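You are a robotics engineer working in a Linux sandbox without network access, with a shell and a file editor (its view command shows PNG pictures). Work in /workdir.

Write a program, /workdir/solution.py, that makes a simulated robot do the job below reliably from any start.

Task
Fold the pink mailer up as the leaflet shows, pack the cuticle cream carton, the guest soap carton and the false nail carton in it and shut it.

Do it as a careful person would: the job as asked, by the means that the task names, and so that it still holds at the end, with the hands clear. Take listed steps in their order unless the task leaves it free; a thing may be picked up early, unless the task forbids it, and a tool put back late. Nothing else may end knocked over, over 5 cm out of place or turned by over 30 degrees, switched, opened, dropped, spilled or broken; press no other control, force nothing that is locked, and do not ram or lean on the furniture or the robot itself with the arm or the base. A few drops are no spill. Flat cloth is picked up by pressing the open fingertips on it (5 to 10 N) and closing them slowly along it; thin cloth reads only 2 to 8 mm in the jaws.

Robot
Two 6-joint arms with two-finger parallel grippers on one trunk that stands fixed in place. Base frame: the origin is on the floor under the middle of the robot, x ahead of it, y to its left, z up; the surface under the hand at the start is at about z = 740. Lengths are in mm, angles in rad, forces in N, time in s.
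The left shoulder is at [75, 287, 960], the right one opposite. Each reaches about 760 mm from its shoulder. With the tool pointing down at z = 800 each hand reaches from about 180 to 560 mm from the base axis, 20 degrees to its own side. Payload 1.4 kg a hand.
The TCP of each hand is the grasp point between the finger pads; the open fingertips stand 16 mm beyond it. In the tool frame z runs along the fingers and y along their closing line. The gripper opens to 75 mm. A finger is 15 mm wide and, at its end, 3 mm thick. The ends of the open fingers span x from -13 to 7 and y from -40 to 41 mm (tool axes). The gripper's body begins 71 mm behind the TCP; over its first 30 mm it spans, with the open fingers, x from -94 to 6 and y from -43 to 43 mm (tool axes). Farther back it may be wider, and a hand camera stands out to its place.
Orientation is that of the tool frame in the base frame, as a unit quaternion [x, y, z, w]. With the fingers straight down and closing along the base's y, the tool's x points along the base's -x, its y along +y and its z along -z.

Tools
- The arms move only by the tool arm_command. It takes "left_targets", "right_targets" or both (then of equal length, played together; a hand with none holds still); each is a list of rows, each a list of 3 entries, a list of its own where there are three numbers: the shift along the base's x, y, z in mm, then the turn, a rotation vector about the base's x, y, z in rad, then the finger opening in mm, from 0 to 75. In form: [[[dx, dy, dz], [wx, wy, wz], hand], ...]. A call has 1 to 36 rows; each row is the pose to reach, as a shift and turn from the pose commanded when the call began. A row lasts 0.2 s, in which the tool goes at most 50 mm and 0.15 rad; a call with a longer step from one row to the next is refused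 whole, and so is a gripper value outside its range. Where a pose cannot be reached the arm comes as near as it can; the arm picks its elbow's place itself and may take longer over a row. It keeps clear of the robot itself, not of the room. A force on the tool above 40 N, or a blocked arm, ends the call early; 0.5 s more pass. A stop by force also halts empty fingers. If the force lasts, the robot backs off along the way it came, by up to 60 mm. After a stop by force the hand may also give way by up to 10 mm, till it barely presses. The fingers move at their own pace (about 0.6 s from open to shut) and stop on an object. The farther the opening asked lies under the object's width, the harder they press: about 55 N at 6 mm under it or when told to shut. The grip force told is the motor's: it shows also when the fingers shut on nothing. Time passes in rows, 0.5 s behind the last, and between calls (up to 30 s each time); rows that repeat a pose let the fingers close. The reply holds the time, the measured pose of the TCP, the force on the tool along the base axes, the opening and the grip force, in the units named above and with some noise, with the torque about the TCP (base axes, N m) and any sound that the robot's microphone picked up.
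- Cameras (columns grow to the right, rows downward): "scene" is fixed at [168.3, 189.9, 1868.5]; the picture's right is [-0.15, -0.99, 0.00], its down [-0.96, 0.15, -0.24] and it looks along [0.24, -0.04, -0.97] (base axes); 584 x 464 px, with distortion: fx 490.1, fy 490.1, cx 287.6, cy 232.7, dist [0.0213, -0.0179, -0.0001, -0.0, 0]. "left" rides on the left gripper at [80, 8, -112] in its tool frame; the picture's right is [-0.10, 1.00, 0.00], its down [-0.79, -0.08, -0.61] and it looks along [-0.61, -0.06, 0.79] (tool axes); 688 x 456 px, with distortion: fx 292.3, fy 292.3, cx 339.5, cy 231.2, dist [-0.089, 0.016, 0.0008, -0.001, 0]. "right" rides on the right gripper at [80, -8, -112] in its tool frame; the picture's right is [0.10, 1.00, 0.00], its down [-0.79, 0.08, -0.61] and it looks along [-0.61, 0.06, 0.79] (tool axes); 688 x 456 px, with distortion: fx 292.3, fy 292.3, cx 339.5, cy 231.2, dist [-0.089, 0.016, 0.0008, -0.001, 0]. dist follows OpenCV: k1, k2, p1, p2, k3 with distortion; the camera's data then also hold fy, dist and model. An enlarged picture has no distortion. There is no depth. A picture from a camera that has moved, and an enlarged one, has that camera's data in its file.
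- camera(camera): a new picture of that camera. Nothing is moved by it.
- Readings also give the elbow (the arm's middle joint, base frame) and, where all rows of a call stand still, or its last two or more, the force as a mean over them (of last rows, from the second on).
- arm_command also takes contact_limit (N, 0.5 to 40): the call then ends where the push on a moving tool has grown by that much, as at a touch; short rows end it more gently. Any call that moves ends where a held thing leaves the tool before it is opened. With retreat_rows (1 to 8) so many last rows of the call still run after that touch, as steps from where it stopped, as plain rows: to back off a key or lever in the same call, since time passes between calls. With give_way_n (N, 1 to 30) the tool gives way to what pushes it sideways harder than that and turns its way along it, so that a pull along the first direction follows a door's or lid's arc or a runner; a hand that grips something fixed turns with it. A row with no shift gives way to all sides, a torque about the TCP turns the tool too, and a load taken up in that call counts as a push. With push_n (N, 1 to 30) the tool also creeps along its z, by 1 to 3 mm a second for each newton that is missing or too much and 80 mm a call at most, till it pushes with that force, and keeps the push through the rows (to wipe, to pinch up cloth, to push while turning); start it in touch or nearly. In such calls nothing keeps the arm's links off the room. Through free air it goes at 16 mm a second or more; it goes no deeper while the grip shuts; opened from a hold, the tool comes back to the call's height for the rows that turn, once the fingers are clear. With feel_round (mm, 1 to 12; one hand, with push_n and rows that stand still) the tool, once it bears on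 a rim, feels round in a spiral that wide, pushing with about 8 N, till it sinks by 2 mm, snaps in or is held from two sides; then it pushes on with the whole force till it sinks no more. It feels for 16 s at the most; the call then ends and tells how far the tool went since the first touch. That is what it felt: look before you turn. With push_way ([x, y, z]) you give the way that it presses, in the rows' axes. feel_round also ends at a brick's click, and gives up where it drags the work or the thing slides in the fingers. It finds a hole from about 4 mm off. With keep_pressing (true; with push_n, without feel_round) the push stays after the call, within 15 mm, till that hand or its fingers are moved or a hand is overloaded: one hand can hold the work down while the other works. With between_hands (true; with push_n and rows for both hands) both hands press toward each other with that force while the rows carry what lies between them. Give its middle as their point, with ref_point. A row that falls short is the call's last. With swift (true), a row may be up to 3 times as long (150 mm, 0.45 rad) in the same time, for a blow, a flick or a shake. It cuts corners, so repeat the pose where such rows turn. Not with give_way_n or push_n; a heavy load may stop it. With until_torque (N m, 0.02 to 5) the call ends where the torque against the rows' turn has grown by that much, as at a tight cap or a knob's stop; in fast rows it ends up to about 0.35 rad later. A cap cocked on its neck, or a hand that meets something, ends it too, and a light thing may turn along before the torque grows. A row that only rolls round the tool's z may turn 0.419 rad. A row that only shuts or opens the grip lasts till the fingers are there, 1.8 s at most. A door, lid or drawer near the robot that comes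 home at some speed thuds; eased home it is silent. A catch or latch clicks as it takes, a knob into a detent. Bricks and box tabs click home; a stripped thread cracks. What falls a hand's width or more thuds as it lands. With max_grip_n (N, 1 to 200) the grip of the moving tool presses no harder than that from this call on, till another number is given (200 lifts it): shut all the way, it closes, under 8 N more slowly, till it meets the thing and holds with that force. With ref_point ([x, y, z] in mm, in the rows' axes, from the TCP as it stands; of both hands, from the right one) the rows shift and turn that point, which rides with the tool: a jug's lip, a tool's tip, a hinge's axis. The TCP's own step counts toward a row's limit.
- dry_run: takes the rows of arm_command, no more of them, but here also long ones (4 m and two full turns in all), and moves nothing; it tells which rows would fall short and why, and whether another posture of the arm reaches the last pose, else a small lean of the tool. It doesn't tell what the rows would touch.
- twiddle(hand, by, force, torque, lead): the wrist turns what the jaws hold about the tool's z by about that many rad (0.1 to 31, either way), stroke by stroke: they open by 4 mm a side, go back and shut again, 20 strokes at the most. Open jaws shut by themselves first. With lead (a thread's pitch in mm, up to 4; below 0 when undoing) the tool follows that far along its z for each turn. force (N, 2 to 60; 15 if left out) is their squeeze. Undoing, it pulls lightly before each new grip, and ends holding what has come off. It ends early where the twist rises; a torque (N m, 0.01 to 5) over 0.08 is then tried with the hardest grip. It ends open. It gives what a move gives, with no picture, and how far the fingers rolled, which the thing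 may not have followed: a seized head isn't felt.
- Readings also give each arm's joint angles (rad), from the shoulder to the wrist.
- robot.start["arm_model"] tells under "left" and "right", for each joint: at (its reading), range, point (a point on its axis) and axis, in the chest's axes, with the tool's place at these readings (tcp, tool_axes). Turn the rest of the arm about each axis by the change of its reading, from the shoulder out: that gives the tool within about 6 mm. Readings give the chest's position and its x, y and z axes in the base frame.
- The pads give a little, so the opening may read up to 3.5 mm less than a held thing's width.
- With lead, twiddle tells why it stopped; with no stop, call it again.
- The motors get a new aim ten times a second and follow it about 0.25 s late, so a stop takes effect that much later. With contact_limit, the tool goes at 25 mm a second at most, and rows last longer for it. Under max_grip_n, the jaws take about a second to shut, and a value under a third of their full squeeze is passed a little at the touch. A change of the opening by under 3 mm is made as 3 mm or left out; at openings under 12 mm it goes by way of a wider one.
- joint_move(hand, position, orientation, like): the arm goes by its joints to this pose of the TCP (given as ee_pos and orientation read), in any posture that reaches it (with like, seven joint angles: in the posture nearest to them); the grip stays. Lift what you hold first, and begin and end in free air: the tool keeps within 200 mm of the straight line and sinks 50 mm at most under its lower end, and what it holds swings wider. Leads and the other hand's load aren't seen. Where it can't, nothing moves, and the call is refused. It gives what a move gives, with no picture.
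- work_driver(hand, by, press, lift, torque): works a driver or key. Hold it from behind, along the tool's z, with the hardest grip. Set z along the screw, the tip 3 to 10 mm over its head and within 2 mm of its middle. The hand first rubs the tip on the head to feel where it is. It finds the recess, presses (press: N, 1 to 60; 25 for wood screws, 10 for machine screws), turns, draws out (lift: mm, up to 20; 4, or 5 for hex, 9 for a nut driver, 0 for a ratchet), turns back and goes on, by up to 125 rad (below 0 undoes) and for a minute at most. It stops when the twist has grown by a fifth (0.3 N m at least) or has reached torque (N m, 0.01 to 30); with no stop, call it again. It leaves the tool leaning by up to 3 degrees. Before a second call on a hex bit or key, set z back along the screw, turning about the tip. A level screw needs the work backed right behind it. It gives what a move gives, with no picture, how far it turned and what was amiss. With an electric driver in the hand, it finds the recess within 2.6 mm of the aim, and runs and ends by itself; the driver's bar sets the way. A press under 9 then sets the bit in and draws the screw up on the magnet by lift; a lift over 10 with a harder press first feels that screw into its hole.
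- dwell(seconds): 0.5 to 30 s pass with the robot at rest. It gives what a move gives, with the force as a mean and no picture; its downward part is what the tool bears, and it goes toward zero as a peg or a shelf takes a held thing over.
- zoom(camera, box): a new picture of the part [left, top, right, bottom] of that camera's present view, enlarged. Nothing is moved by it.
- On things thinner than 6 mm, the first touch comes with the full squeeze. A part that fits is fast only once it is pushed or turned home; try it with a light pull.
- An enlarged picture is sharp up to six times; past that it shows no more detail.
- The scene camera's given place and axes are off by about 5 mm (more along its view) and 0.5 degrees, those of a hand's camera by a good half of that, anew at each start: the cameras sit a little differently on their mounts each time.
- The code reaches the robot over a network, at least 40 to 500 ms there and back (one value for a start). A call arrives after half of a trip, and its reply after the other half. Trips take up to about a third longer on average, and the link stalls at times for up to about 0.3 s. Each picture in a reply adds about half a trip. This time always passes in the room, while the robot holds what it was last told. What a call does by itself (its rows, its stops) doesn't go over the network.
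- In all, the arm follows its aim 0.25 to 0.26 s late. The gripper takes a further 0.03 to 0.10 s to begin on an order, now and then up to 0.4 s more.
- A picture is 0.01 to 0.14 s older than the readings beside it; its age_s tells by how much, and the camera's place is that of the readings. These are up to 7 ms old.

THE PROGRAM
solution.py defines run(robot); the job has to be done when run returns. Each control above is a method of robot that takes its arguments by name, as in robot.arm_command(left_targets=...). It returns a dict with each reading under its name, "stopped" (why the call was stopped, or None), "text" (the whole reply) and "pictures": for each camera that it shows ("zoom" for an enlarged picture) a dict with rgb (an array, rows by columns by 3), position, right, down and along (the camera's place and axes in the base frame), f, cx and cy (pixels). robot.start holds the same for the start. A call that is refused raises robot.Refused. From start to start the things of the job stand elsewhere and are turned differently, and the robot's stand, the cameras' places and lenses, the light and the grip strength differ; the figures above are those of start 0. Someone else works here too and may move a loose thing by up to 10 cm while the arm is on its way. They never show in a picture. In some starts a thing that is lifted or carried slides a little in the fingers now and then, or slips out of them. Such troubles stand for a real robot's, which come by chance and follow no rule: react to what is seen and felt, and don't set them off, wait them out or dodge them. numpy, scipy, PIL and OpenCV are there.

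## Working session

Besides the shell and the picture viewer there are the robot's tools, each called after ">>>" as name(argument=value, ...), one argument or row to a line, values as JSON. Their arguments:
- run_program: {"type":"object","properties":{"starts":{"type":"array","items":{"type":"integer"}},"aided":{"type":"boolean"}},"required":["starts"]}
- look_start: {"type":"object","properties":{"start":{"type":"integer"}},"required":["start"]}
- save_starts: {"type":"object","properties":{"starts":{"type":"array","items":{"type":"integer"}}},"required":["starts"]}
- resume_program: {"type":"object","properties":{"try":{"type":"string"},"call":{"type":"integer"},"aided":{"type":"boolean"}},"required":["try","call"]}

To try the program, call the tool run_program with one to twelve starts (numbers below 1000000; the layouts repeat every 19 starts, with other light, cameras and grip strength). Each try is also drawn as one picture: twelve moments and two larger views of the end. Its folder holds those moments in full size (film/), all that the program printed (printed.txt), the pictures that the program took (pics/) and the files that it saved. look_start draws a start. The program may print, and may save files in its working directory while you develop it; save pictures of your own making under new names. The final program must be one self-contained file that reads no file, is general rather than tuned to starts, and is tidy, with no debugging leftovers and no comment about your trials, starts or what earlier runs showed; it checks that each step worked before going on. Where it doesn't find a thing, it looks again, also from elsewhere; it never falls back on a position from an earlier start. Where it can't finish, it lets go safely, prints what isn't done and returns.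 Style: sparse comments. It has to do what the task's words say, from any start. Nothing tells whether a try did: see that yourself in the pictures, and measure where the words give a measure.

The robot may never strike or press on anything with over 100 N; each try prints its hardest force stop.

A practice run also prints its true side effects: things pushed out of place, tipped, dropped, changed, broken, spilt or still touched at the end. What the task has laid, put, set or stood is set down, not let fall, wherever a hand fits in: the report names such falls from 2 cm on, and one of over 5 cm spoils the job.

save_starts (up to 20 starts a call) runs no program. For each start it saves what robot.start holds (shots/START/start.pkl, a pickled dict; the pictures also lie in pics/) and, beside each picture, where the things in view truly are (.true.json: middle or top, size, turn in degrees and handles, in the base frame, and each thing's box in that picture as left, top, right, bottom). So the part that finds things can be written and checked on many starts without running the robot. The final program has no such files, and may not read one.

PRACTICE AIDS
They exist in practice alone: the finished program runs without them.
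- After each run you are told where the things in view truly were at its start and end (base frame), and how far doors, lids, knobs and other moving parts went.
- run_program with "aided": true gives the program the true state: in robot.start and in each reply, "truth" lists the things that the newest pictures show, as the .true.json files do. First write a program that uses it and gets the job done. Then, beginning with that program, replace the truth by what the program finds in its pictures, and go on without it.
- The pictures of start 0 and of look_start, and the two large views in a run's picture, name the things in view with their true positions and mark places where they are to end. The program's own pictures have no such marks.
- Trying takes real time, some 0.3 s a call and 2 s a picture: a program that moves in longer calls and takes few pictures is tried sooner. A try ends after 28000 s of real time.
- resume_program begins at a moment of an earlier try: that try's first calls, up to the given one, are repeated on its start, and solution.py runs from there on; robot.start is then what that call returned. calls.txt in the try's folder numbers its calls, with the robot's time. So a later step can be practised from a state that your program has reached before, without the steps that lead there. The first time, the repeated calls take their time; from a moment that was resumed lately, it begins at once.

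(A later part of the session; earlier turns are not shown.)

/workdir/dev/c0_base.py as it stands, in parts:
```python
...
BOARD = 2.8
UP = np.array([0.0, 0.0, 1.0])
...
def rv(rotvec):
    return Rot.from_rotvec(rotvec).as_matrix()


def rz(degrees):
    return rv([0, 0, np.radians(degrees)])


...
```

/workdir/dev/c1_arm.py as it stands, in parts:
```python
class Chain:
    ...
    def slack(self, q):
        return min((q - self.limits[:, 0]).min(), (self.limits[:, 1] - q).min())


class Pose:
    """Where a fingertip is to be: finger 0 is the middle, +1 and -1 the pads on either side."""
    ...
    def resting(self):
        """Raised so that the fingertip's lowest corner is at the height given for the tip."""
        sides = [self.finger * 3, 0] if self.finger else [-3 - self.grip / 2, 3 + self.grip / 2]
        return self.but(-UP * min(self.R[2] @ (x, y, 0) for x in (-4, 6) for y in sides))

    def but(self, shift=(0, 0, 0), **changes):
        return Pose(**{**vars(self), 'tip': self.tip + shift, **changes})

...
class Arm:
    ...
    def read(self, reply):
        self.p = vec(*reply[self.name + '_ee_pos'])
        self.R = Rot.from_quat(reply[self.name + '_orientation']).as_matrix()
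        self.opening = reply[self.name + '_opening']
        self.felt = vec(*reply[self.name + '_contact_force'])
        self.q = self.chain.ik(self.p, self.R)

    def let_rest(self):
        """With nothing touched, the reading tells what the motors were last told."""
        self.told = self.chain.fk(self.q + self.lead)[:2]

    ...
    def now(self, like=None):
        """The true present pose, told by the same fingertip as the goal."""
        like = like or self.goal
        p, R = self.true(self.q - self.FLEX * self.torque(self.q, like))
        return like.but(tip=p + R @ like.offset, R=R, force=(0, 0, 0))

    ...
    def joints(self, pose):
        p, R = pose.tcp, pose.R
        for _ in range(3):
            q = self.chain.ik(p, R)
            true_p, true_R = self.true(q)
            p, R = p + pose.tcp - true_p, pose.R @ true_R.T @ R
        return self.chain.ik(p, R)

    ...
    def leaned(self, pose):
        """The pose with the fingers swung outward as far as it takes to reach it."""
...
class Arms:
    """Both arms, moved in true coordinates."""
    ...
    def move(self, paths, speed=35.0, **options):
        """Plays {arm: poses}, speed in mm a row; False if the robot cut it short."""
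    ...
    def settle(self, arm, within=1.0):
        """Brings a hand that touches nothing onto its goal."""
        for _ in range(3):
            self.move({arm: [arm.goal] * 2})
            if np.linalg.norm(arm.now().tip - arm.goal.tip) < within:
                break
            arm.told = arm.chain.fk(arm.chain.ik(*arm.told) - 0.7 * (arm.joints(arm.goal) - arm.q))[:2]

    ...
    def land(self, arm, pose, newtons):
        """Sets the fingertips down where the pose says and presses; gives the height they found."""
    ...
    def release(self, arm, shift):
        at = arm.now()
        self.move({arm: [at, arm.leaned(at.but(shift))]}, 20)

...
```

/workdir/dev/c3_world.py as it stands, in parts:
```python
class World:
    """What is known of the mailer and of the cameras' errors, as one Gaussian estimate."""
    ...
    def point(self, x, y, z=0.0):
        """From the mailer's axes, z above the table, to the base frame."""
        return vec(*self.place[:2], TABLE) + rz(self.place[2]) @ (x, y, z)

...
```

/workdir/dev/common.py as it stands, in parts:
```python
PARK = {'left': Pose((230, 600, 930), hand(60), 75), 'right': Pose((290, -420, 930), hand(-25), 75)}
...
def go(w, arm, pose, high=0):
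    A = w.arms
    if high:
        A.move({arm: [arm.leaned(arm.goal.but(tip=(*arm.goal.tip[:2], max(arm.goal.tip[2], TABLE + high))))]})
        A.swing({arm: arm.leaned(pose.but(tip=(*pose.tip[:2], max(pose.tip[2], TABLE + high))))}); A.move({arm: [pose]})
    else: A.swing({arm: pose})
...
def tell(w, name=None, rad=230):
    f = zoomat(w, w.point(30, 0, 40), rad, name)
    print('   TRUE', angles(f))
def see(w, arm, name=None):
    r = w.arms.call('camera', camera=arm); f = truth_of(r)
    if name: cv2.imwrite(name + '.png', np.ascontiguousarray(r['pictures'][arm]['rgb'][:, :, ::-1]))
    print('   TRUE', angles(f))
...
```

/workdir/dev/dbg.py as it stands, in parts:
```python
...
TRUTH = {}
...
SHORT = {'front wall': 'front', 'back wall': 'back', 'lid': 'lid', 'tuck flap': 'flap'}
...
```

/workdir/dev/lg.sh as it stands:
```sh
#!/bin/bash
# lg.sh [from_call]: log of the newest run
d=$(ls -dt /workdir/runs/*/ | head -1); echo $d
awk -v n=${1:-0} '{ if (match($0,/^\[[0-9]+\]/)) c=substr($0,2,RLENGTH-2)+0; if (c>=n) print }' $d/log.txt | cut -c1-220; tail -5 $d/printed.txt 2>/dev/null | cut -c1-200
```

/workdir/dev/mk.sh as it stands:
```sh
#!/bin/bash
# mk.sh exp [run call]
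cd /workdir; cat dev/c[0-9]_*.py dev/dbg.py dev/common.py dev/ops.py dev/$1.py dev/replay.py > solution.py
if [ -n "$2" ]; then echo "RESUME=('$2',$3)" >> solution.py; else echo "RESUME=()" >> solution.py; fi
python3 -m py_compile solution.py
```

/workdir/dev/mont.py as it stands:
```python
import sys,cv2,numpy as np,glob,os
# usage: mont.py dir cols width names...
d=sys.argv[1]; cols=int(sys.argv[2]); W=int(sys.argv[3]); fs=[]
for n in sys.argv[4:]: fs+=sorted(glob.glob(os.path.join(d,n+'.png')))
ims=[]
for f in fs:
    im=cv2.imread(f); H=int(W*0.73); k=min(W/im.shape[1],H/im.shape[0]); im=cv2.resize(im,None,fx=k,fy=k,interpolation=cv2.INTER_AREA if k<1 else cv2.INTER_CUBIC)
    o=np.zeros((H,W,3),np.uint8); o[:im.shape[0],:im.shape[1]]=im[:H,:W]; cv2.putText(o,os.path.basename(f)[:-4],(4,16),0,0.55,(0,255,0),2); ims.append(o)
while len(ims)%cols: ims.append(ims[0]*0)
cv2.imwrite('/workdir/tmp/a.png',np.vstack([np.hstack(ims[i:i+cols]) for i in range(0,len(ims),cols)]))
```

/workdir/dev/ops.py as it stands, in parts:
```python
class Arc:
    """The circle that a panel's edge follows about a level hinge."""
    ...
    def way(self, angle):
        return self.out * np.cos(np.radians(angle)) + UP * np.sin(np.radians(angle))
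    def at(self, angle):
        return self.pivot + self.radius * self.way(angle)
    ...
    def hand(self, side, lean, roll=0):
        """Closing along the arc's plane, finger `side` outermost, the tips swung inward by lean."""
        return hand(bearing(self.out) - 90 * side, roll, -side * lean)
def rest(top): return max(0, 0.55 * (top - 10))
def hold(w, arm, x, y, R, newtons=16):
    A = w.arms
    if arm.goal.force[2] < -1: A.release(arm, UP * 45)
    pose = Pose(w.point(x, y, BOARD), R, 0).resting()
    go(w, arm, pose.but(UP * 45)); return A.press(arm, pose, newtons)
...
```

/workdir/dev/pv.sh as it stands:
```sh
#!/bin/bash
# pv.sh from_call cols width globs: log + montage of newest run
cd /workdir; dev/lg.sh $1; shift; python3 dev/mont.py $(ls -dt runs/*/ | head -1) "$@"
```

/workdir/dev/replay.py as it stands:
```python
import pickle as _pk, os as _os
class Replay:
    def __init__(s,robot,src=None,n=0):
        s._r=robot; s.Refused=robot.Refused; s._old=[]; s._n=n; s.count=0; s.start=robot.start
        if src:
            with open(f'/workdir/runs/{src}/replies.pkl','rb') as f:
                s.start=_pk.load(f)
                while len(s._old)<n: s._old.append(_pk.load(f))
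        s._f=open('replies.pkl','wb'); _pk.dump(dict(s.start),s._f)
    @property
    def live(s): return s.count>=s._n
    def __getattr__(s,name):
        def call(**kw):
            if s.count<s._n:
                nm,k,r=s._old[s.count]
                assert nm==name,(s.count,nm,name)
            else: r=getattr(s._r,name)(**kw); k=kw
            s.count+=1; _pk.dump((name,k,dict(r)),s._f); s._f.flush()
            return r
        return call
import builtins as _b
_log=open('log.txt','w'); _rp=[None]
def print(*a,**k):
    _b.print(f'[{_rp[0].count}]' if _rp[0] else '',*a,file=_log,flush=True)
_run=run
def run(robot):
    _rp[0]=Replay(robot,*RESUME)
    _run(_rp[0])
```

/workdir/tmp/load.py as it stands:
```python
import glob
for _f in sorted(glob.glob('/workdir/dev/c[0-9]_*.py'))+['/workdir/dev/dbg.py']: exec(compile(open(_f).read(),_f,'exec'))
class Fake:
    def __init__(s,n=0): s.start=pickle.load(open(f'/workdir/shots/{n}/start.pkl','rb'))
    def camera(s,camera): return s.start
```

>>> resume_program(
  try="032_start0",
  call=109,
)

```text
start 0: the program ran to its end; ended at 214 s after 23 calls; force stops 0; side effects: none; picture: runs/035_start0/film.png
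truly, at the start (base frame, mm): pink mailer middle [381.0, 204.0, 741.0], turned -89.0 degrees; cuticle cream carton middle [433.0, -132.0, 753.0], turned 134.0 degrees; pink mailer top [385.0, 204.0, 743.0], turned -89.0 degrees; guest soap carton middle [389.0, -173.0, 752.0], turned 134.0 degrees; false nail carton middle [344.0, -216.0, 752.0], turned 134.0 degrees; gift tray middle [389.0, -173.0, 746.0], turned 134.0 degrees; pink mailer right front ear middle [301.0, 95.0, 741.0], turned to -0.0 degrees (shut 90.0, open 0.0); pink mailer right inner wall middle [384.0, 15.0, 741.0], turned to -0.0 degrees (shut 90.0, open 0.0); pink mailer front wall middle [299.0, 202.0, 741.0], turned to 0.0 degrees (shut 90.0, open 0.0); pink mailer right outer wall middle [383.0, 84.0, 741.0], turned to -0.0 degrees (shut 90.0, open 0.0); pink mailer right wall top middle [383.0, 49.0, 741.0], turned to -0.0 degrees (shut 90.0, open 0.0); pink mailer right back ear middle [464.0, 97.0, 741.0], turned to 0.0 degrees (shut 90.0, open 0.0); pink mailer left front ear middle [298.0, 310.0, 741.0], turned to -0.0 degrees (shut 90.0, open 0.0); pink mailer back wall middle [464.0, 205.0, 741.0], turned to -0.0 degrees (shut 90.0, open 0.0); pink mailer left outer wall middle [379.0, 324.0, 741.0], turned to -0.0 degrees (shut 90.0, open 0.0); pink mailer left wall top middle [379.0, 358.0, 741.0], turned to -0.0 degrees (shut 90.0, open 0.0)
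truly, at the end (base frame, mm): pink mailer middle [386.0, 251.0, 742.0], turned -106.0 degrees; cuticle cream carton middle [433.0, -132.0, 753.0], turned 134.0 degrees; pink mailer top [390.0, 249.0, 743.0], turned -106.0 degrees; guest soap carton middle [389.0, -173.0, 752.0], turned 134.0 degrees; false nail carton middle [344.0, -216.0, 752.0], turned 134.0 degrees; pink mailer front wall middle [307.0, 274.0, 746.0], turned to 7.5 degrees (shut 90.0, open 0.0); pink mailer right front ear middle [278.0, 170.0, 745.0], turned to 0.0 degrees (shut 90.0, open 0.0); pink mailer right outer wall middle [353.0, 135.0, 742.0], turned to 0.0 degrees (shut 90.0, open 0.0); pink mailer right inner wall middle [333.0, 69.0, 742.0], turned to 0.0 degrees (shut 90.0, open 0.0); pink mailer right wall top middle [343.0, 102.0, 742.0], turned to 0.0 degrees (shut 90.0, open 0.0); pink mailer left front ear middle [338.0, 376.0, 745.0], turned to 0.0 degrees (shut 90.0, open 0.0); pink mailer back wall middle [466.0, 227.0, 742.0], turned to -0.1 degrees (shut 90.0, open 0.0); pink mailer right back ear middle [434.0, 125.0, 742.0], turned to 0.0 degrees (shut 90.0, open 0.0); pink mailer left outer wall middle [420.0, 366.0, 742.0], turned to 0.0 degrees (shut 90.0, open 0.0); pink mailer left wall top middle [429.0, 399.0, 742.0], turned to -0.0 degrees (shut 90.0, open 0.0); pink mailer left back ear middle [494.0, 331.0, 742.0], turned to 0.0 degrees (shut 90.0, open 0.0)
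truly, parts that move: pink mailer right front ear turns from 90 (shut) to 0 (open) degrees: -0 at the start, -0 to -0 on the way, 0 at the end; pink mailer right inner wall turns from 90 (shut) to 0 (open) degrees: -0 at the start, -0 to -0 on the way, 0 at the end; pink mailer front wall turns from 90 (shut) to 0 (open) degrees: 0 at the start, 0 to 21.3 on the way, 7.5 at the end; pink mailer right outer wall turns from 90 (shut) to 0 (open) degrees: -0 at the start, -0 to -0 on the way, 0 at the end; pink mailer right wall top turns from 90 (shut) to 0 (open) degrees: -0 at the start, -0 to -0 on the way, 0 at the end; pink mailer right back ear turns from 90 (shut) to 0 (open) degrees: 0 at the start, 0 to 0 on the way, 0 at the end; pink mailer left front ear turns from 90 (shut) to 0 (open) degrees: -0 at the start, -0 to -0 on the way, 0 at the end; pink mailer back wall turns from 90 (shut) to 0 (open) degrees: -0 at the start, -0.1 to -0 on the way, -0.1 at the end
```

```bash
cd /workdir; dev/pv.sh 110 3 400 'a_*' 'b_*' 'peel*' 'z_*'
```

```text
/workdir/runs/035_start0/
[119] land 1.2324388154562484
[119] landed l tip [-49.7 -44.    1.6] err [-5.3  2.1 -2.5] F [ 3.1 -0.7  2.6] g 74.9
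[120]    TRUE None yaw 90 tilt None | 
[121] shut l tip [-50.2 -42.5   1.5] err [-5.8  3.5 -2.5] F [-3.2  0.4 15.8] g 64.6
[121] time_s: 199.9
left_ee_pos: [289.8, 231.8, 756.5]
left_orientation: [-0.598, 0.801, 0.0, 0.019]
left_contact_force: [-3.0, 1.3, 15.8]
left_ft_torque: [-0.15, -0.55, -0.02]
left_opening: 64.6
left_grasp_force: 11.5
left_joint angles: [0.126, 0.314, 0.0, 2.501, 0.298, 1.597, 1.407]
left_elbow: [161.0, 287.1, 1211.1]
right_ee_pos: [322.1, 60.9, 890.4]
right_orientation: [-0.532, 0.795, 0.145, 0.255]
right_contact_force: [1.2, 1.6, -0.8]
right_ft_torque: [-0.03, -0.04, 0.0]
right_opening: 0.0
right_grasp_force: 38.1
right_joint angles: [0.927, 0.363, 0.0, 1.824, 0.367, 1.47, -0.222]
right_elbow: [128.0, -209.1, 1207.0]
left joints allow a turn about the tool's z of: [3.665, -0.524]
chest position: [-0.1, -0.3, 960.1]
chest axes: [[1.0, 0.0, 0.0002], [0.0, 1.0, 0.0001], [-0.0002, -0.0001, 1.0]]
[122]    TRUE None yaw 90 tilt None | 
[123] peeled l tip [-49.4 -43.5   1.6] err [-5.   2.6 -2.8] F [-3.1  3.1 17.3] g 64.2
[124]    TRUE None yaw 90 tilt None | 
[125] peeled l tip [-49.  -43.4   1.7] err [-4.7  2.7 -3.2] F [-2.4  0.8 15.8] g 63.8
[126]    TRUE None yaw 90 tilt None | 
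[127] peeled l tip [-46.8 -42.5  -1. ] err [-2.4  3.5 -6.5] F [-2.4  0.5 12.6] g 51.7
[128]    TRUE None yaw 90 tilt None | 
[132]    TRUE None yaw 90 tilt None | 
```

View /workdir/tmp/a.png

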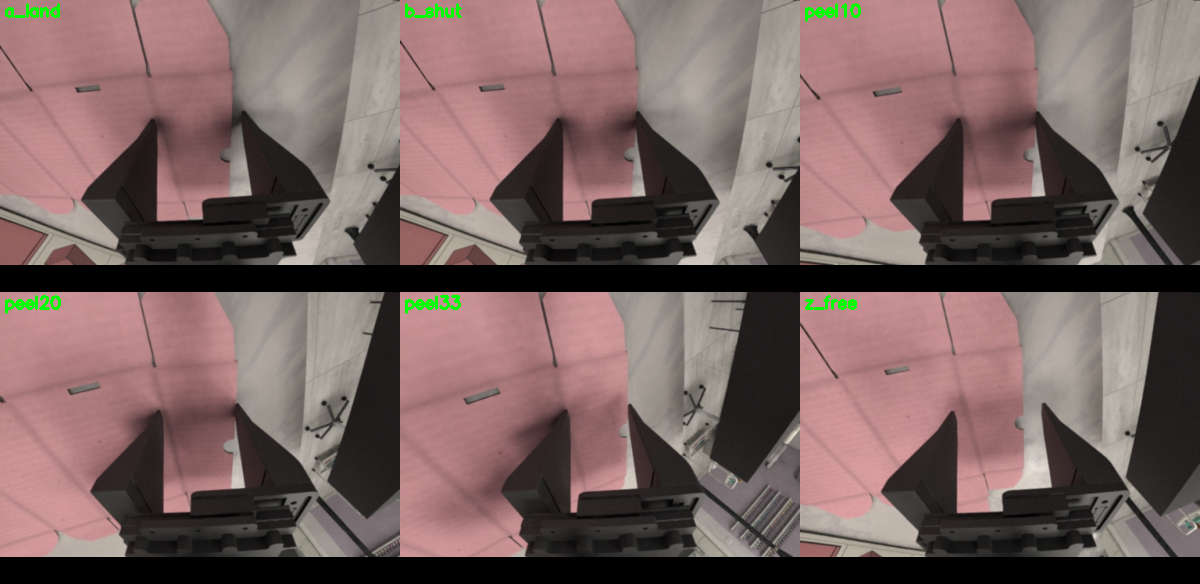

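```bash
cd /workdir
python3 - <<'EOF'
s=open('dev/ops.py').read()
s=s[:s.index('def hold')]
s+='''def hold(w, arm, x, y, R, newtons=16, grip=0):
    A = w.arms
    if arm.goal.force[2] < -1: letgo(w, arm, UP * 45)
    pose = Pose(w.point(x, y, BOARD), R, grip).resting()
    go(w, arm, pose.but(UP * 45)); h = A.land(arm, pose, newtons); show(w, 'hold %.1f' % h, arm)
def letgo(w, arm, shift):
    w.arms.release(arm, shift); arm.let_rest(); arm.goal = arm.now()
def sweep(w, arm, arc, side, start, top, leans, grips, depth=20, end=None, name='s', roll=0):
    A = w.arms
    def pose(a, share):
        lean = np.interp(a, *leans)
        tip = arc.at(a) - depth * arc.way(max(90 - lean, a)) - arc.way(a + 90) * BOARD / 2
        return Pose(tip, arc.hand(side, lean, roll), np.interp(a, *grips), side, arc.push(a, share, share * np.interp(a, (30, 70), (0.8, 0)) * arc.moment / arc.radius))
    p0 = pose(start, 0).but(arc.out * 6, force=(0, 0, 0))
    go(w, arm, arm.leaned(p0.but(UP * 50))); A.move({arm: [p0]}); A.settle(arm)
    A.move({arm: [pose(start, 0.5)] * 3}, 6); see(w, arm.name, name + '0')
    for k, (a0, a1) in enumerate(((start, (start + top) / 2), ((start + top) / 2, top))):
        A.move({arm: [pose(a, min(1, 0.5 + (a - start) / 40)) for a in np.linspace(a0, a1, 15)]}, 12)
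        show(w, 'swept', arm); see(w, arm.name, name + str(k + 1))
    tell(w, name + '3')
    end = rest(top) - 8 if end is None else end
    A.move({arm: [pose(a, (a - end) / (top - end)) for a in np.linspace(top, end, 12)]}, 20)
    letgo(w, arm, arc.out * 6 + UP * (depth + 15)); tell(w, name + '4')
def true(name): return TRUTH[{v: k for k, v in SHORT.items()}[name]]['now']
def peel(w, arm, arc, side, tops=(20, 36), inset=6, squeeze=10, roll=0):
    A = w.arms
    def pose(a, grip, squeeze=0):
        return Pose(base, rv(np.cross(arc.out, UP) * np.radians(a)) @ arc.hand(side, 3, roll), grip, -side, -UP * 15, squeeze).resting()
    base = arc.pivot - arc.out * inset + UP * BOARD / 2
    on = pose(0, 75).but(force=(0, 0, 0))
    go(w, arm, on.but(UP * 40)); print('land', A.land(arm, on, 15)); show(w, 'landed', arm)
    base = base + arm.goal.tip - on.tip
    push = dict(push_n=20, push_way=[0, 0, -1]); span = arc.radius + inset
    for top in tops:
        A.move({arm: [pose(0, span, 20)] * 7}, max_grip_n=squeeze, **push); show(w, 'shut', arm)
        A.move({arm: [pose(top, span, 20)]}, 6, **push); show(w, 'peeled', arm); see(w, arm.name, 'peel%d' % top)
        A.move({arm: [pose(top / 2, span, 20), pose(top / 3, 75), pose(top / 3, 75), pose(0, 75)]}, 8, **push)
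    letgo(w, arm, UP * 40); see(w, arm.name)
'''
open('dev/ops.py','w').write(s)
s=open('dev/c1_arm.py').read()
s=s.replace("        return like.but(tip=p + R @ like.offset, R=R, force=(0, 0, 0))","        return like.but(tip=p + R @ like.offset, R=R, force=(0, 0, 0))")
open('dev/c1_arm.py','w').write(s)
EOF
cat > dev/e17.py <<'EOF'
def run(robot):
    A, w, L, R = prepare(robot, (345, 260, -15))
    go(w, R, R.leaned(Pose(w.point(60, -200, 120), w.hand(80, 30), 0)))
    peel(w, L, Arc(w, (-51.5, -45), (-1, 0), 62.1, 350), 1)
    print('peeled')
    hold(w, R, 88, -55, w.hand(85, 38, 0), 18)
    sweep(w, L, Arc(w, (51.5, -45), (-1, 0), 162, 380), 1, 6, 62, ((0, 60), (3, 10)), ((20, 50), (75, 25)), 11, 7, 'a')
    print('beta')
    hold(w, R, 0, -185, w.hand(90, 40, 0), 24, 75)
    go(w, L, L.leaned(Pose(w.point(0, 60, 150), w.hand(60), 75)))
    b = true('back')
    sweep(w, L, Arc(w, (51.5, 106), (1, 0), 145, 280), -1, b, 176, ((30, 90, 170), (0, 5, 5)), ((40, 80), (75, 40)), 18, None, 'b')
    print('back')
    go(w, L, L.leaned(Pose(w.point(60, 130, 260), w.hand(90), 40))); go(w, L, L.leaned(Pose(w.point(-80, 0, 200), w.hand(90), 40)))
    sweep(w, L, Arc(w, (-51.5, -55), (-1, 0), 62.1, 280), 1, true('front'), 175, ((20, 90, 170), (3, 12, 20)), ((30, 70), (75, 28)), 12, None, 'c')
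EOF
cat > tmp/chk.py <<'EOF'
# offline reach check: runs dev/$1.py with a robot that follows commands exactly
import sys
exec(open('tmp/load.py').read())
for _f in ('dev/common.py','dev/ops.py',f'dev/{sys.argv[1]}.py'): exec(compile(open(_f).read(),_f,'exec'))
def _move(self, paths, speed=35, **o):
    for arm, path in paths.items():
        for p in path:
            q=arm.joints(p); s=arm.chain.slack(q)
            if s<0.04 or q[2]+ (2.98-arm.chain.limits[2][1])>2.75: print('  !!',arm.name,((p.tip-W.point(0,0))@rz(W.place[2])).round(),'slack %.2f'%s,'q3 %.2f'%(q[2]+2.98-arm.chain.limits[2][1]),np.degrees(q).round())
        arm.goal=path[-1]; arm.q=arm.joints(arm.goal); arm.felt=UP*10
    return True
Arms.move=_move; Arms.settle=lambda *a,**k:None
def prepare(robot, site):
    global W
    A=Arms(Fake(0)); W=World(A); W.place[:]=site; A.left.goal=PARK['left']; A.right.goal=PARK['right']; return A,W,A.left,A.right
show=see=tell=lambda *a,**k:None
true=lambda n:{'back':22,'front':15}.get(n,0)
run(None)
EOF
python3 tmp/chk.py e17
```

```text
Traceback (most recent call last):
  File "/workdir/tmp/chk.py", line 18, in <module>
    run(None)
    ~~~^^^^^^
  File "dev/e17.py", line 4, in run
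    peel(w, L, Arc(w, (-51.5, -45), (-1, 0), 62.1, 350), 1)
    ~~~~^^^^^^^^^^^^^^^^^^^^^^^^^^^^^^^^^^^^^^^^^^^^^^^^^^^
  File "dev/ops.py", line 45, in peel
    go(w, arm, on.but(UP * 40)); print('land', A.land(arm, on, 15)); show(w, 'landed', arm)
                                               ~~~~~~^^^^^^^^^^^^^
  File "/workdir/dev/c1_arm.py", line 264, in land
    raise Failed(f'the {arm.name} hand finds nothing to press on')
Failed: the left hand finds nothing to press on
```

```bash
cd /workdir; sed -i 's/^Arms.move=_move;/Arms.land=lambda s,a,p,n:(_move(s,{a:[p.but(force=-UP*n)]}),0)[1]; Arms.move=_move;/' tmp/chk.py; python3 tmp/chk.py e17
```

```text
land 0
peeled
beta
back
```

```bash
cd /workdir; dev/mk.sh e17
```

```text
(no output)
```

>>> run_program(
  starts=[0],
  aided=true,
)

```text
start 0: the program ran to its end; ended at 320 s after 200 calls; force stops 3, the hardest at 58 N; side effects: none; picture: runs/036_start0/film.png
truly, at the start (base frame, mm): pink mailer middle [381.0, 204.0, 741.0], turned -89.0 degrees; cuticle cream carton middle [433.0, -132.0, 753.0], turned 134.0 degrees; pink mailer top [385.0, 204.0, 743.0], turned -89.0 degrees; guest soap carton middle [389.0, -173.0, 752.0], turned 134.0 degrees; false nail carton middle [344.0, -216.0, 752.0], turned 134.0 degrees; gift tray middle [389.0, -173.0, 746.0], turned 134.0 degrees; pink mailer right front ear middle [301.0, 95.0, 741.0], turned to -0.0 degrees (shut 90.0, open 0.0); pink mailer right inner wall middle [384.0, 15.0, 741.0], turned to -0.0 degrees (shut 90.0, open 0.0); pink mailer front wall middle [299.0, 202.0, 741.0], turned to 0.0 degrees (shut 90.0, open 0.0); pink mailer right outer wall middle [383.0, 84.0, 741.0], turned to -0.0 degrees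 (shut 90.0, open 0.0); pink mailer right wall top middle [383.0, 49.0, 741.0], turned to -0.0 degrees (shut 90.0, open 0.0); pink mailer right back ear middle [464.0, 97.0, 741.0], turned to 0.0 degrees (shut 90.0, open 0.0); pink mailer left front ear middle [298.0, 310.0, 741.0], turned to -0.0 degrees (shut 90.0, open 0.0); pink mailer back wall middle [464.0, 205.0, 741.0], turned to -0.0 degrees (shut 90.0, open 0.0); pink mailer left outer wall middle [379.0, 324.0, 741.0], turned to -0.0 degrees (shut 90.0, open 0.0); pink mailer left wall top middle [379.0, 358.0, 741.0], turned to -0.0 degrees (shut 90.0, open 0.0)
truly, at the end (base frame, mm): pink mailer middle [346.0, 262.0, 741.0], turned -106.0 degrees; cuticle cream carton middle [433.0, -132.0, 753.0], turned 134.0 degrees; pink mailer top [350.0, 261.0, 743.0], turned -106.0 degrees; guest soap carton middle [389.0, -173.0, 752.0], turned 134.0 degrees; false nail carton middle [344.0, -216.0, 752.0], turned 134.0 degrees; pink mailer right inner wall middle [295.0, 81.0, 742.0], turned to 0.2 degrees (shut 90.0, open 0.0); pink mailer right wall top middle [304.0, 113.0, 742.0], turned to -0.2 degrees (shut 90.0, open 0.0); pink mailer right outer wall middle [314.0, 147.0, 742.0], turned to 0.0 degrees (shut 90.0, open 0.0); pink mailer right front ear middle [239.0, 181.0, 746.0], turned to 0.1 degrees (shut 90.0, open 0.0); pink mailer front wall middle [267.0, 285.0, 746.0], turned to 7.7 degrees (shut 90.0, open 0.0); pink mailer right back ear middle [381.0, 140.0, 767.0], turned to -1.2 degrees (shut 90.0, open 0.0); pink mailer right lid wing middle [391.0, 146.0, 846.0], turned to 0.1 degrees (shut 90.0, open 0.0); pink mailer lid middle [418.0, 242.0, 846.0], turned to 38.6 degrees (shut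 90.0, open 0.0); pink mailer back wall middle [411.0, 244.0, 769.0], turned to 60.5 degrees (shut 90.0, open 0.0); pink mailer tuck flap middle [406.0, 245.0, 922.0], turned to 1.4 degrees (shut 90.0, open 0.0); pink mailer left front ear middle [298.0, 388.0, 746.0], turned to 0.0 degrees (shut 90.0, open 0.0)
truly, parts that move: pink mailer right front ear turns from 90 (shut) to 0 (open) degrees: -0 at the start, -0 to 0.1 on the way, 0.1 at the end; pink mailer right inner wall turns from 90 (shut) to 0 (open) degrees: -0 at the start, -0.2 to 0.2 on the way, 0.2 at the end; pink mailer front wall turns from 90 (shut) to 0 (open) degrees: 0 at the start, 0 to 40.7 on the way, 7.7 at the end; pink mailer right outer wall turns from 90 (shut) to 0 (open) degrees: -0 at the start, -0 to 2.6 on the way, 0 at the end; pink mailer right wall top turns from 90 (shut) to 0 (open) degrees: -0 at the start, -0.3 to -0 on the way, -0.2 at the end; pink mailer right back ear turns from 90 (shut) to 0 (open) degrees: 0 at the start, -12.1 to 0.2 on the way, -1.2 at the end; pink mailer left front ear turns from 90 (shut) to 0 (open) degrees: -0 at the start, -0.4 to 0.1 on the way, 0 at the end; pink mailer back wall turns from 90 (shut) to 0 (open) degrees: -0 at the start, -0.8 to 79.4 on the way, 60.5 at the end
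```

```bash
cd /workdir; dev/pv.sh 60 5 300 'a?' 'b?' 'c?'
```

```text
/workdir/runs/036_start0/
[64]    flat at 0.81 [362.1 249.8 -15.5]
[79]    flat at 0.70 [362.1 249.2 -15.5]
[91]    flat at 0.70 [350.9 257.  -15.6]
[110] prepared
[119] land -0.24714249842338631
[119] landed l tip [-51.6 -46.8   0.7] err [-4.   0.5 -1.8] F [ 4.1  2.8 14.2] g 74.5
[120] shut l tip [-51.7 -46.4   1.4] err [-4.1  0.9 -1.2] F [-2.6  3.6 19.3] g 63.8
[121] peeled l tip [-51.8 -46.8   1.1] err [-4.2  0.5 -2.3] F [-3.   0.3 11.6] g 60.8
[122]    TRUE [347.0, 258.0, 741.0] yaw -16.0 tilt 0 | front=20.1
[124] shut l tip [-53.5 -46.8   0.9] err [-6.   0.4 -1.7] F [ 0.2  3.5 16.7] g 60.4
[125] peeled l tip [-53.1 -47.8   1.5] err [-5.5 -0.6 -2.6] F [ 3.1  2.7 13.6] g 58.1
[126]    TRUE [346.0, 258.0, 741.0] yaw -16.0 tilt 0 | front=40.7
[129]    TRUE [346.0, 258.0, 742.0] yaw -16.0 tilt 0 | front=13.1 outerL=0.5 outerR=0.5
[129] peeled
[139] hold -1.1 r tip [ 86.1 -55.7   2.2] err [-1.6 -1.8 -3.3] F [ 1.  -2.2 20.2] g 0.0
[146]    TRUE [346.0, 259.0, 742.0] yaw -16.0 tilt 0 | front=14.0
[147] swept l tip [-79.8 -45.5  80.5] err [ 2.4 -0.5  0.5] F [-3.   0.3 -3.2] g 53.2
[148]    TRUE [350.0, 259.0, 760.0] yaw -16.0 tilt 21 | back=20.4 front=37.2 outerR=1.7
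[149] swept l tip [-20.  -45.7 134.3] err [ 3.8 -0.7  1.4] F [-5.2  0.9 -0.4] g 25.5
[150]    TRUE [367.0, 254.0, 783.0] yaw -16.0 tilt 52 | back=52.1 front=30.5 outerR=1.7
[152]    TRUE [367.0, 254.0, 783.0] yaw -16.0 tilt 53 | back=52.2 front=30.4 outerR=1.7
[155]    TRUE [349.0, 259.0, 754.0] yaw -16.0 tilt 14 | back=14.4 front=18.4 outerR=2.6
[155] beta
[169] hold -3.1 r tip [  -4.5 -185.1   -1.2] err [-3.8 -4.7 -4.7] F [-0.7 -1.9 23.6] g 74.5
[177]    TRUE [348.0, 262.0, 742.0] yaw -16.0 tilt 0 | back=11.9 wingL=-1.5 lid=-0.8
[178] swept l tip [ 40.  105.  128.2] err [-1.4 -1.   0.2] F [5.1 2.  0.3] g 39.5
[179]    TRUE [347.0, 262.0, 742.0] yaw -16.0 tilt 0 | wingL=4.9 lid=8.1
[180] swept l tip [-69.9 105.8  15.8] err [ 5.1 -0.2  4.2] F [ 1.   1.1 13.6] g 39.1
[181]    TRUE [347.0, 262.0, 742.0] yaw -16.0 tilt 0 | front=3.1 wingL=16.0 lid=54.6 bearR=-11.5
[182]    TRUE [347.0, 262.0, 742.0] yaw -16.0 tilt 0 | front=3.0 wingL=15.8 lid=54.6 bearR=-12.1
[185]    TRUE [347.0, 262.0, 742.0] yaw -16.0 tilt 0 | back=77.2 bearL=-1.2 wingL=5.7 lid=26.3 bearR=-1.2 flap=-1.3
[185] back
[189] CUT stopped in row 2 (left hand): the force on the tool passed its limit at 42 N (the readings are from after the stop); the commanded pose is now the measured one []
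[191] CUT stopped in row 5 (left hand): the force on the tool passed its limit at 55 N (the readings are from after the stop); the commanded pose is now the measured one []
[192]    TRUE [347.0, 262.0, 742.0] yaw -16.0 tilt 0 | back=77.2 lid=26.3 bearR=-1.2
[193] CUT stopped in row 3 (left hand): the force on the tool passed its limit at 58 N (the readings are from after the stop); the commanded pose is now the measured one []
[193] swept l tip [-112.8  -57.8    2.7] err [1.4 0.2 0.3] F [-4.7  4.  23.7] g 74.5
[194]    TRUE [347.0, 262.0, 742.0] yaw -16.0 tilt 0 | back=77.2 lid=26.3 bearR=-1.2
[195] swept l tip [ -3.4 -52.9   4.7] err [-1.7  2.1 -2.5] F [-1.3  1.1  3.2] g 29.3
[196]    TRUE [346.0, 262.0, 742.0] yaw -16.0 tilt 0 | back=38.5 front=7.7 bearL=-1.2 lid=75.4 bearR=-1.2 flap=4.7
[197]    TRUE [346.0, 262.0, 742.0] yaw -16.0 tilt 0 | back=38.5 front=7.7 bearL=-1.2 lid=75.4 bearR=-1.2 flap=4.7
[200]    TRUE [346.0, 262.0, 741.0] yaw -16.0 tilt 0 | back=60.5 front=7.7 lid=38.6 bearR=-1.2 flap=1.4
```

View /workdir/tmp/a.png

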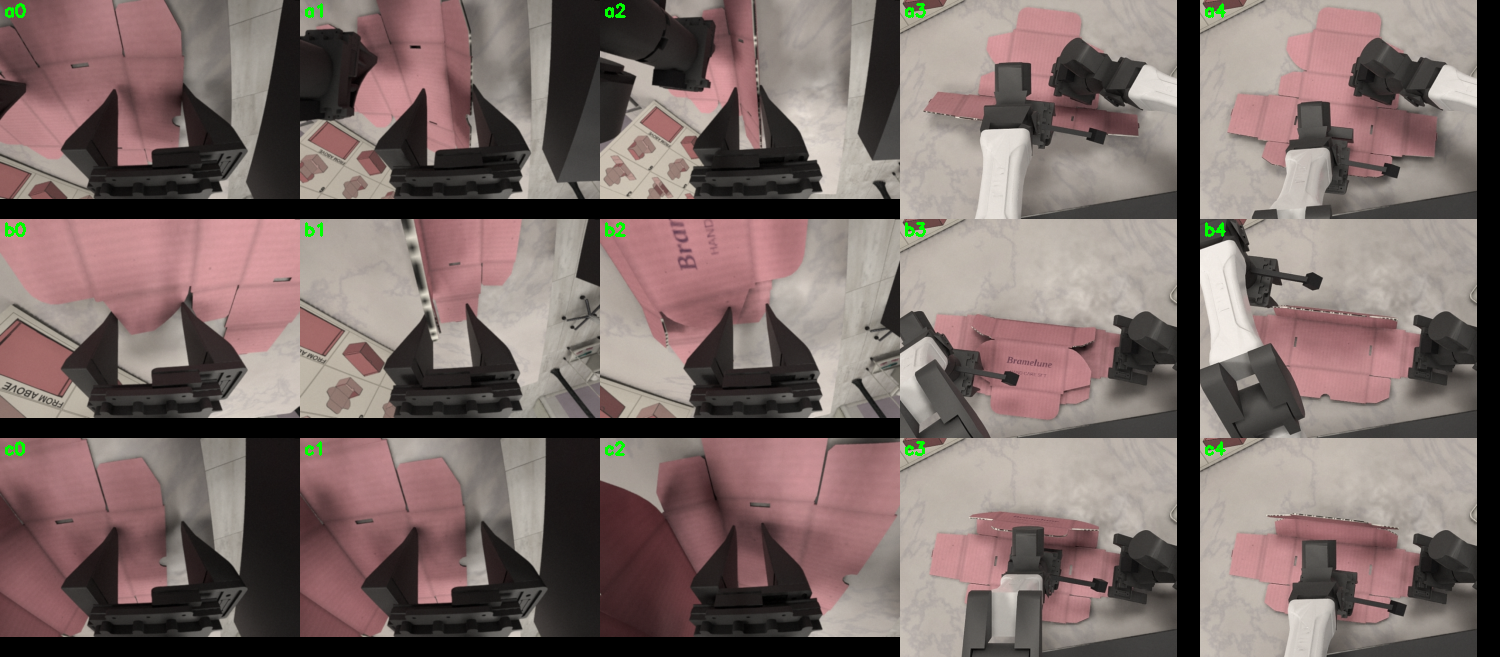

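```bash
cd /workdir
cat > dev/e18.py <<'EOF'
def run(robot):
    A, w, L, R = prepare(robot, (345, 260, -15))
    go(w, R, R.leaned(Pose(w.point(60, -200, 120), w.hand(80, 30), 0)))
    peel(w, L, Arc(w, (-51.5, -45), (-1, 0), 62.1, 350), 1)
    print('peeled')
    hold(w, R, 88, -55, w.hand(85, 38, 0), 18)
    sweep(w, L, Arc(w, (51.5, -45), (-1, 0), 162, 380), 1, 6, 62, ((0, 60), (3, 10)), ((20, 50), (75, 25)), 11, 7, 'a')
    print('beta')
    hold(w, R, 0, -185, w.hand(90, 40, 0), 24, 75)
    go(w, L, L.leaned(Pose(w.point(0, 60, 150), w.hand(60), 75)))
    w.place[:2] = 348, 262
    sweep(w, L, Arc(w, (51.5, 93), (1, 0), 150, 280), -1, 12, 115, ((30, 90, 170), (0, 5, 5)), ((40, 80), (75, 40)), 18, None, 'b')
    sweep(w, L, Arc(w, (51.5, 91), (1, 0), 150, 300), -1, 54, 177, ((30, 90, 170), (0, 5, 10)), ((40, 80), (75, 75)), 55, None, 'c')
    print('back')
    go(w, L, L.leaned(Pose(w.point(60, 130, 260), w.hand(90), 40))); go(w, L, L.leaned(Pose(w.point(-80, 0, 200), w.hand(90), 40)))
    peel(w, L, Arc(w, (-51.5, -45), (-1, 0), 62.1, 350), 1, (20, 28), 9)
    sweep(w, L, Arc(w, (-51.5, -55), (-1, 0), 62.1, 300), 1, 14, 175, ((20, 90, 170), (3, 12, 20)), ((30, 70), (75, 28)), 10, None, 'd')
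EOF
python3 tmp/chk.py e18; dev/mk.sh e18 036_start0 169
```

```text
land 0
peeled
beta
back
land 0
```

>>> resume_program(
  try="036_start0",
  call=169,
  aided=true,
)

```text
start 0: the program ran to its end; ended at 371 s after 67 calls; force stops 2, the hardest at 45 N; side effects: gift right inner is still touched; picture: runs/037_start0/film.png
truly, at the start (base frame, mm): pink mailer middle [381.0, 204.0, 741.0], turned -89.0 degrees; cuticle cream carton middle [433.0, -132.0, 753.0], turned 134.0 degrees; pink mailer top [385.0, 204.0, 743.0], turned -89.0 degrees; guest soap carton middle [389.0, -173.0, 752.0], turned 134.0 degrees; false nail carton middle [344.0, -216.0, 752.0], turned 134.0 degrees; gift tray middle [389.0, -173.0, 746.0], turned 134.0 degrees; pink mailer right front ear middle [301.0, 95.0, 741.0], turned to -0.0 degrees (shut 90.0, open 0.0); pink mailer right inner wall middle [384.0, 15.0, 741.0], turned to -0.0 degrees (shut 90.0, open 0.0); pink mailer front wall middle [299.0, 202.0, 741.0], turned to 0.0 degrees (shut 90.0, open 0.0); pink mailer right outer wall middle [383.0, 84.0, 741.0], turned to -0.0 degrees (shut 90.0, open 0.0); pink mailer right wall top middle [383.0, 49.0, 741.0], turned to -0.0 degrees (shut 90.0, open 0.0); pink mailer right back ear middle [464.0, 97.0, 741.0], turned to 0.0 degrees (shut 90.0, open 0.0); pink mailer left front ear middle [298.0, 310.0, 741.0], turned to -0.0 degrees (shut 90.0, open 0.0); pink mailer back wall middle [464.0, 205.0, 741.0], turned to -0.0 degrees (shut 90.0, open 0.0); pink mailer left outer wall middle [379.0, 324.0, 741.0], turned to -0.0 degrees (shut 90.0, open 0.0); pink mailer left wall top middle [379.0, 358.0, 741.0], turned to -0.0 degrees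 (shut 90.0, open 0.0)
truly, at the end (base frame, mm): pink mailer middle [398.0, 226.0, 741.0], turned -124.0 degrees; cuticle cream carton middle [433.0, -132.0, 753.0], turned 134.0 degrees; pink mailer top [401.0, 224.0, 743.0], turned -124.0 degrees; guest soap carton middle [389.0, -173.0, 752.0], turned 134.0 degrees; false nail carton middle [344.0, -216.0, 752.0], turned 134.0 degrees; pink mailer right inner wall middle [291.0, 70.0, 741.0], turned to 0.0 degrees (shut 90.0, open 0.0); pink mailer right wall top middle [310.0, 98.0, 742.0], turned to -0.0 degrees (shut 90.0, open 0.0); pink mailer right outer wall middle [330.0, 127.0, 742.0], turned to 0.0 degrees (shut 90.0, open 0.0); pink mailer right back ear middle [388.0, 103.0, 770.0], turned to -7.9 degrees (shut 90.0, open 0.0); pink mailer right front ear middle [270.0, 183.0, 745.0], turned to 0.1 degrees (shut 90.0, open 0.0); pink mailer front wall middle [330.0, 273.0, 745.0], turned to 6.8 degrees (shut 90.0, open 0.0); pink mailer right lid wing middle [374.0, 121.0, 845.0], turned to 0.1 degrees (shut 90.0, open 0.0); pink mailer tuck flap middle [395.0, 228.0, 910.0], turned to 1.5 degrees (shut 90.0, open 0.0); pink mailer lid middle [430.0, 204.0, 845.0], turned to 46.4 degrees (shut 90.0, open 0.0); pink mailer back wall middle [447.0, 192.0, 772.0], turned to 76.3 degrees (shut 90.0, open 0.0); pink mailer left front ear middle [392.0, 361.0, 745.0], turned to 0.0 degrees (shut 90.0, open 0.0)
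truly, parts that move: pink mailer right front ear turns from 90 (shut) to 0 (open) degrees: -0 at the start, -0 to 0.1 on the way, 0.1 at the end; pink mailer right inner wall turns from 90 (shut) to 0 (open) degrees: -0 at the start, -0.2 to 0.2 on the way, 0 at the end; pink mailer front wall turns from 90 (shut) to 0 (open) degrees: 0 at the start, 0 to 40.7 on the way, 6.8 at the end; pink mailer right outer wall turns from 90 (shut) to 0 (open) degrees: -0 at the start, -0 to 2.6 on the way, 0 at the end; pink mailer right wall top turns from 90 (shut) to 0 (open) degrees: -0 at the start, -0.3 to -0 on the way, -0 at the end; pink mailer right back ear turns from 90 (shut) to 0 (open) degrees: 0 at the start, -25.9 to 0.2 on the way, -7.9 at the end; pink mailer left front ear turns from 90 (shut) to 0 (open) degrees: -0 at the start, -0.2 to 0.1 on the way, 0 at the end; pink mailer back wall turns from 90 (shut) to 0 (open) degrees: -0 at the start, -0.8 to 99.4 on the way, 76.3 at the end
```

```bash
cd /workdir; dev/pv.sh 170 5 300 'b?' 'c?' 'd?'
```

```text
/workdir/runs/037_start0/
[177]    TRUE [348.0, 262.0, 742.0] yaw -16.0 tilt 0 | back=7.4 wingL=-0.8 lid=-1.9
[178] swept l tip [130.8  95.8 118.6] err [12.   2.8  1.5] F [7.6 2.  0.9] g 55.9
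[179]    TRUE [346.0, 262.0, 742.0] yaw -16.0 tilt 0 | back=51.4 wingL=2.2 lid=9.1
[180] swept l tip [ -3.8  91.6 121.7] err [-0.8 -1.4  0.1] F [3.8 1.3 0.3] g 40.7
[181]    TRUE [346.0, 262.0, 742.0] yaw -16.0 tilt 0 | wingL=2.7 lid=7.8
[182]    TRUE [346.0, 262.0, 742.0] yaw -16.0 tilt 0 | wingL=2.7 lid=7.6
[185]    TRUE [346.0, 262.0, 742.0] yaw -16.0 tilt 0 | back=51.8 wingL=1.5 lid=1.0
[192]    TRUE [346.0, 262.0, 742.0] yaw -16.0 tilt 0 | back=53.0 wingL=1.4 lid=1.0
[193] swept l tip [ 8.1 89.4 86.4] err [-3.8 -1.6 -1.3] F [4.  0.3 0.4] g 74.9
[194]    TRUE [346.0, 262.0, 742.0] yaw -16.0 tilt 0 | wingL=1.4 lid=2.4
[195] CUT stopped in row 15 (left hand): the force on the tool passed its limit at 44 N (the readings are from after the stop); the commanded pose is now the measured one []
[195] swept l tip [-33.6  87.5  27. ] err [-0.2 -0.1 -0.2] F [-0.9  4.5 18.9] g 74.9
[196]    TRUE [346.0, 262.0, 741.0] yaw -16.0 tilt 0 | front=2.2 bearL=-18.1 wingL=13.3 lid=51.1 bearR=-18.1
[197]    TRUE [346.0, 262.0, 741.0] yaw -16.0 tilt 0 | front=2.2 bearL=-19.6 wingL=13.1 lid=50.4 bearR=-19.6
[198] CUT stopped in row 3 (left hand): the force on the tool passed its limit at 45 N (the readings are from after the stop); the commanded pose is now the measured one []
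[200]    TRUE [339.0, 264.0, 741.0] yaw -13.0 tilt 0 | bearL=-9.6 wingL=5.9 lid=29.1 bearR=-9.7 flap=-1.3
[200] back
[211] land 0.5495766974069056
[211] landed l tip [-47.3 -44.1   1.6] err [-4.8  1.9 -1.8] F [ 2.2 -0.1  0.6] g 74.9
[212] shut l tip [-44.5 -40.8   2.1] err [-2.   5.1 -1.3] F [ 1.6 -0.7  9.2] g 52.4
[213] peeled l tip [-43.6 -41.9  -0.7] err [-1.1  4.1 -5. ] F [-2.6  1.1 14.7] g 52.1
[214]    TRUE [395.0, 227.0, 741.0] yaw -34.0 tilt 0 | back=74.4 lid=69.8 bearR=-7.9 flap=3.4
[216] shut l tip [-45.7 -42.3   1.8] err [-3.3  3.7 -1.5] F [-0.3  3.7 19.5] g 52.8
[217] peeled l tip [-44.8 -41.5  -1.5] err [-2.4  4.5 -6.1] F [-3.3 -0.5 13.8] g 52.4
[218]    TRUE [395.0, 228.0, 741.0] yaw -34.0 tilt 0 | back=55.4 lid=88.7 bearR=-7.9 flap=3.7
[221]    TRUE [395.0, 228.0, 741.0] yaw -34.0 tilt 0 | back=88.3 front=7.1 lid=47.0 bearR=-7.9 flap=1.5
[228]    TRUE [398.0, 226.0, 741.0] yaw -34.0 tilt 0 | back=81.1 front=6.8 lid=46.6 bearR=-7.9 flap=1.5
[229] swept l tip [-26.6 -50.2  59.6] err [22.2  4.8  6.1] F [-3.2 -0.4  1.2] g 36.1
[230]    TRUE [398.0, 226.0, 741.0] yaw -34.0 tilt 0 | back=81.1 front=6.8 lid=46.6 bearR=-7.9 flap=1.5
[231] swept l tip [ -3.6 -53.3   5.9] err [-3.8  1.7 -1.4] F [0.6 1.3 3. ] g 27.0
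[232]    TRUE [398.0, 226.0, 741.0] yaw -34.0 tilt 0 | back=75.8 front=6.8 lid=55.0 bearR=-7.9 flap=1.5
[233]    TRUE [398.0, 226.0, 741.0] yaw -34.0 tilt 0 | back=75.8 front=6.8 lid=55.0 bearR=-7.9 flap=1.5
[236]    TRUE [398.0, 226.0, 741.0] yaw -34.0 tilt 0 | back=76.3 front=6.8 lid=46.4 bearR=-7.9 flap=1.5
```

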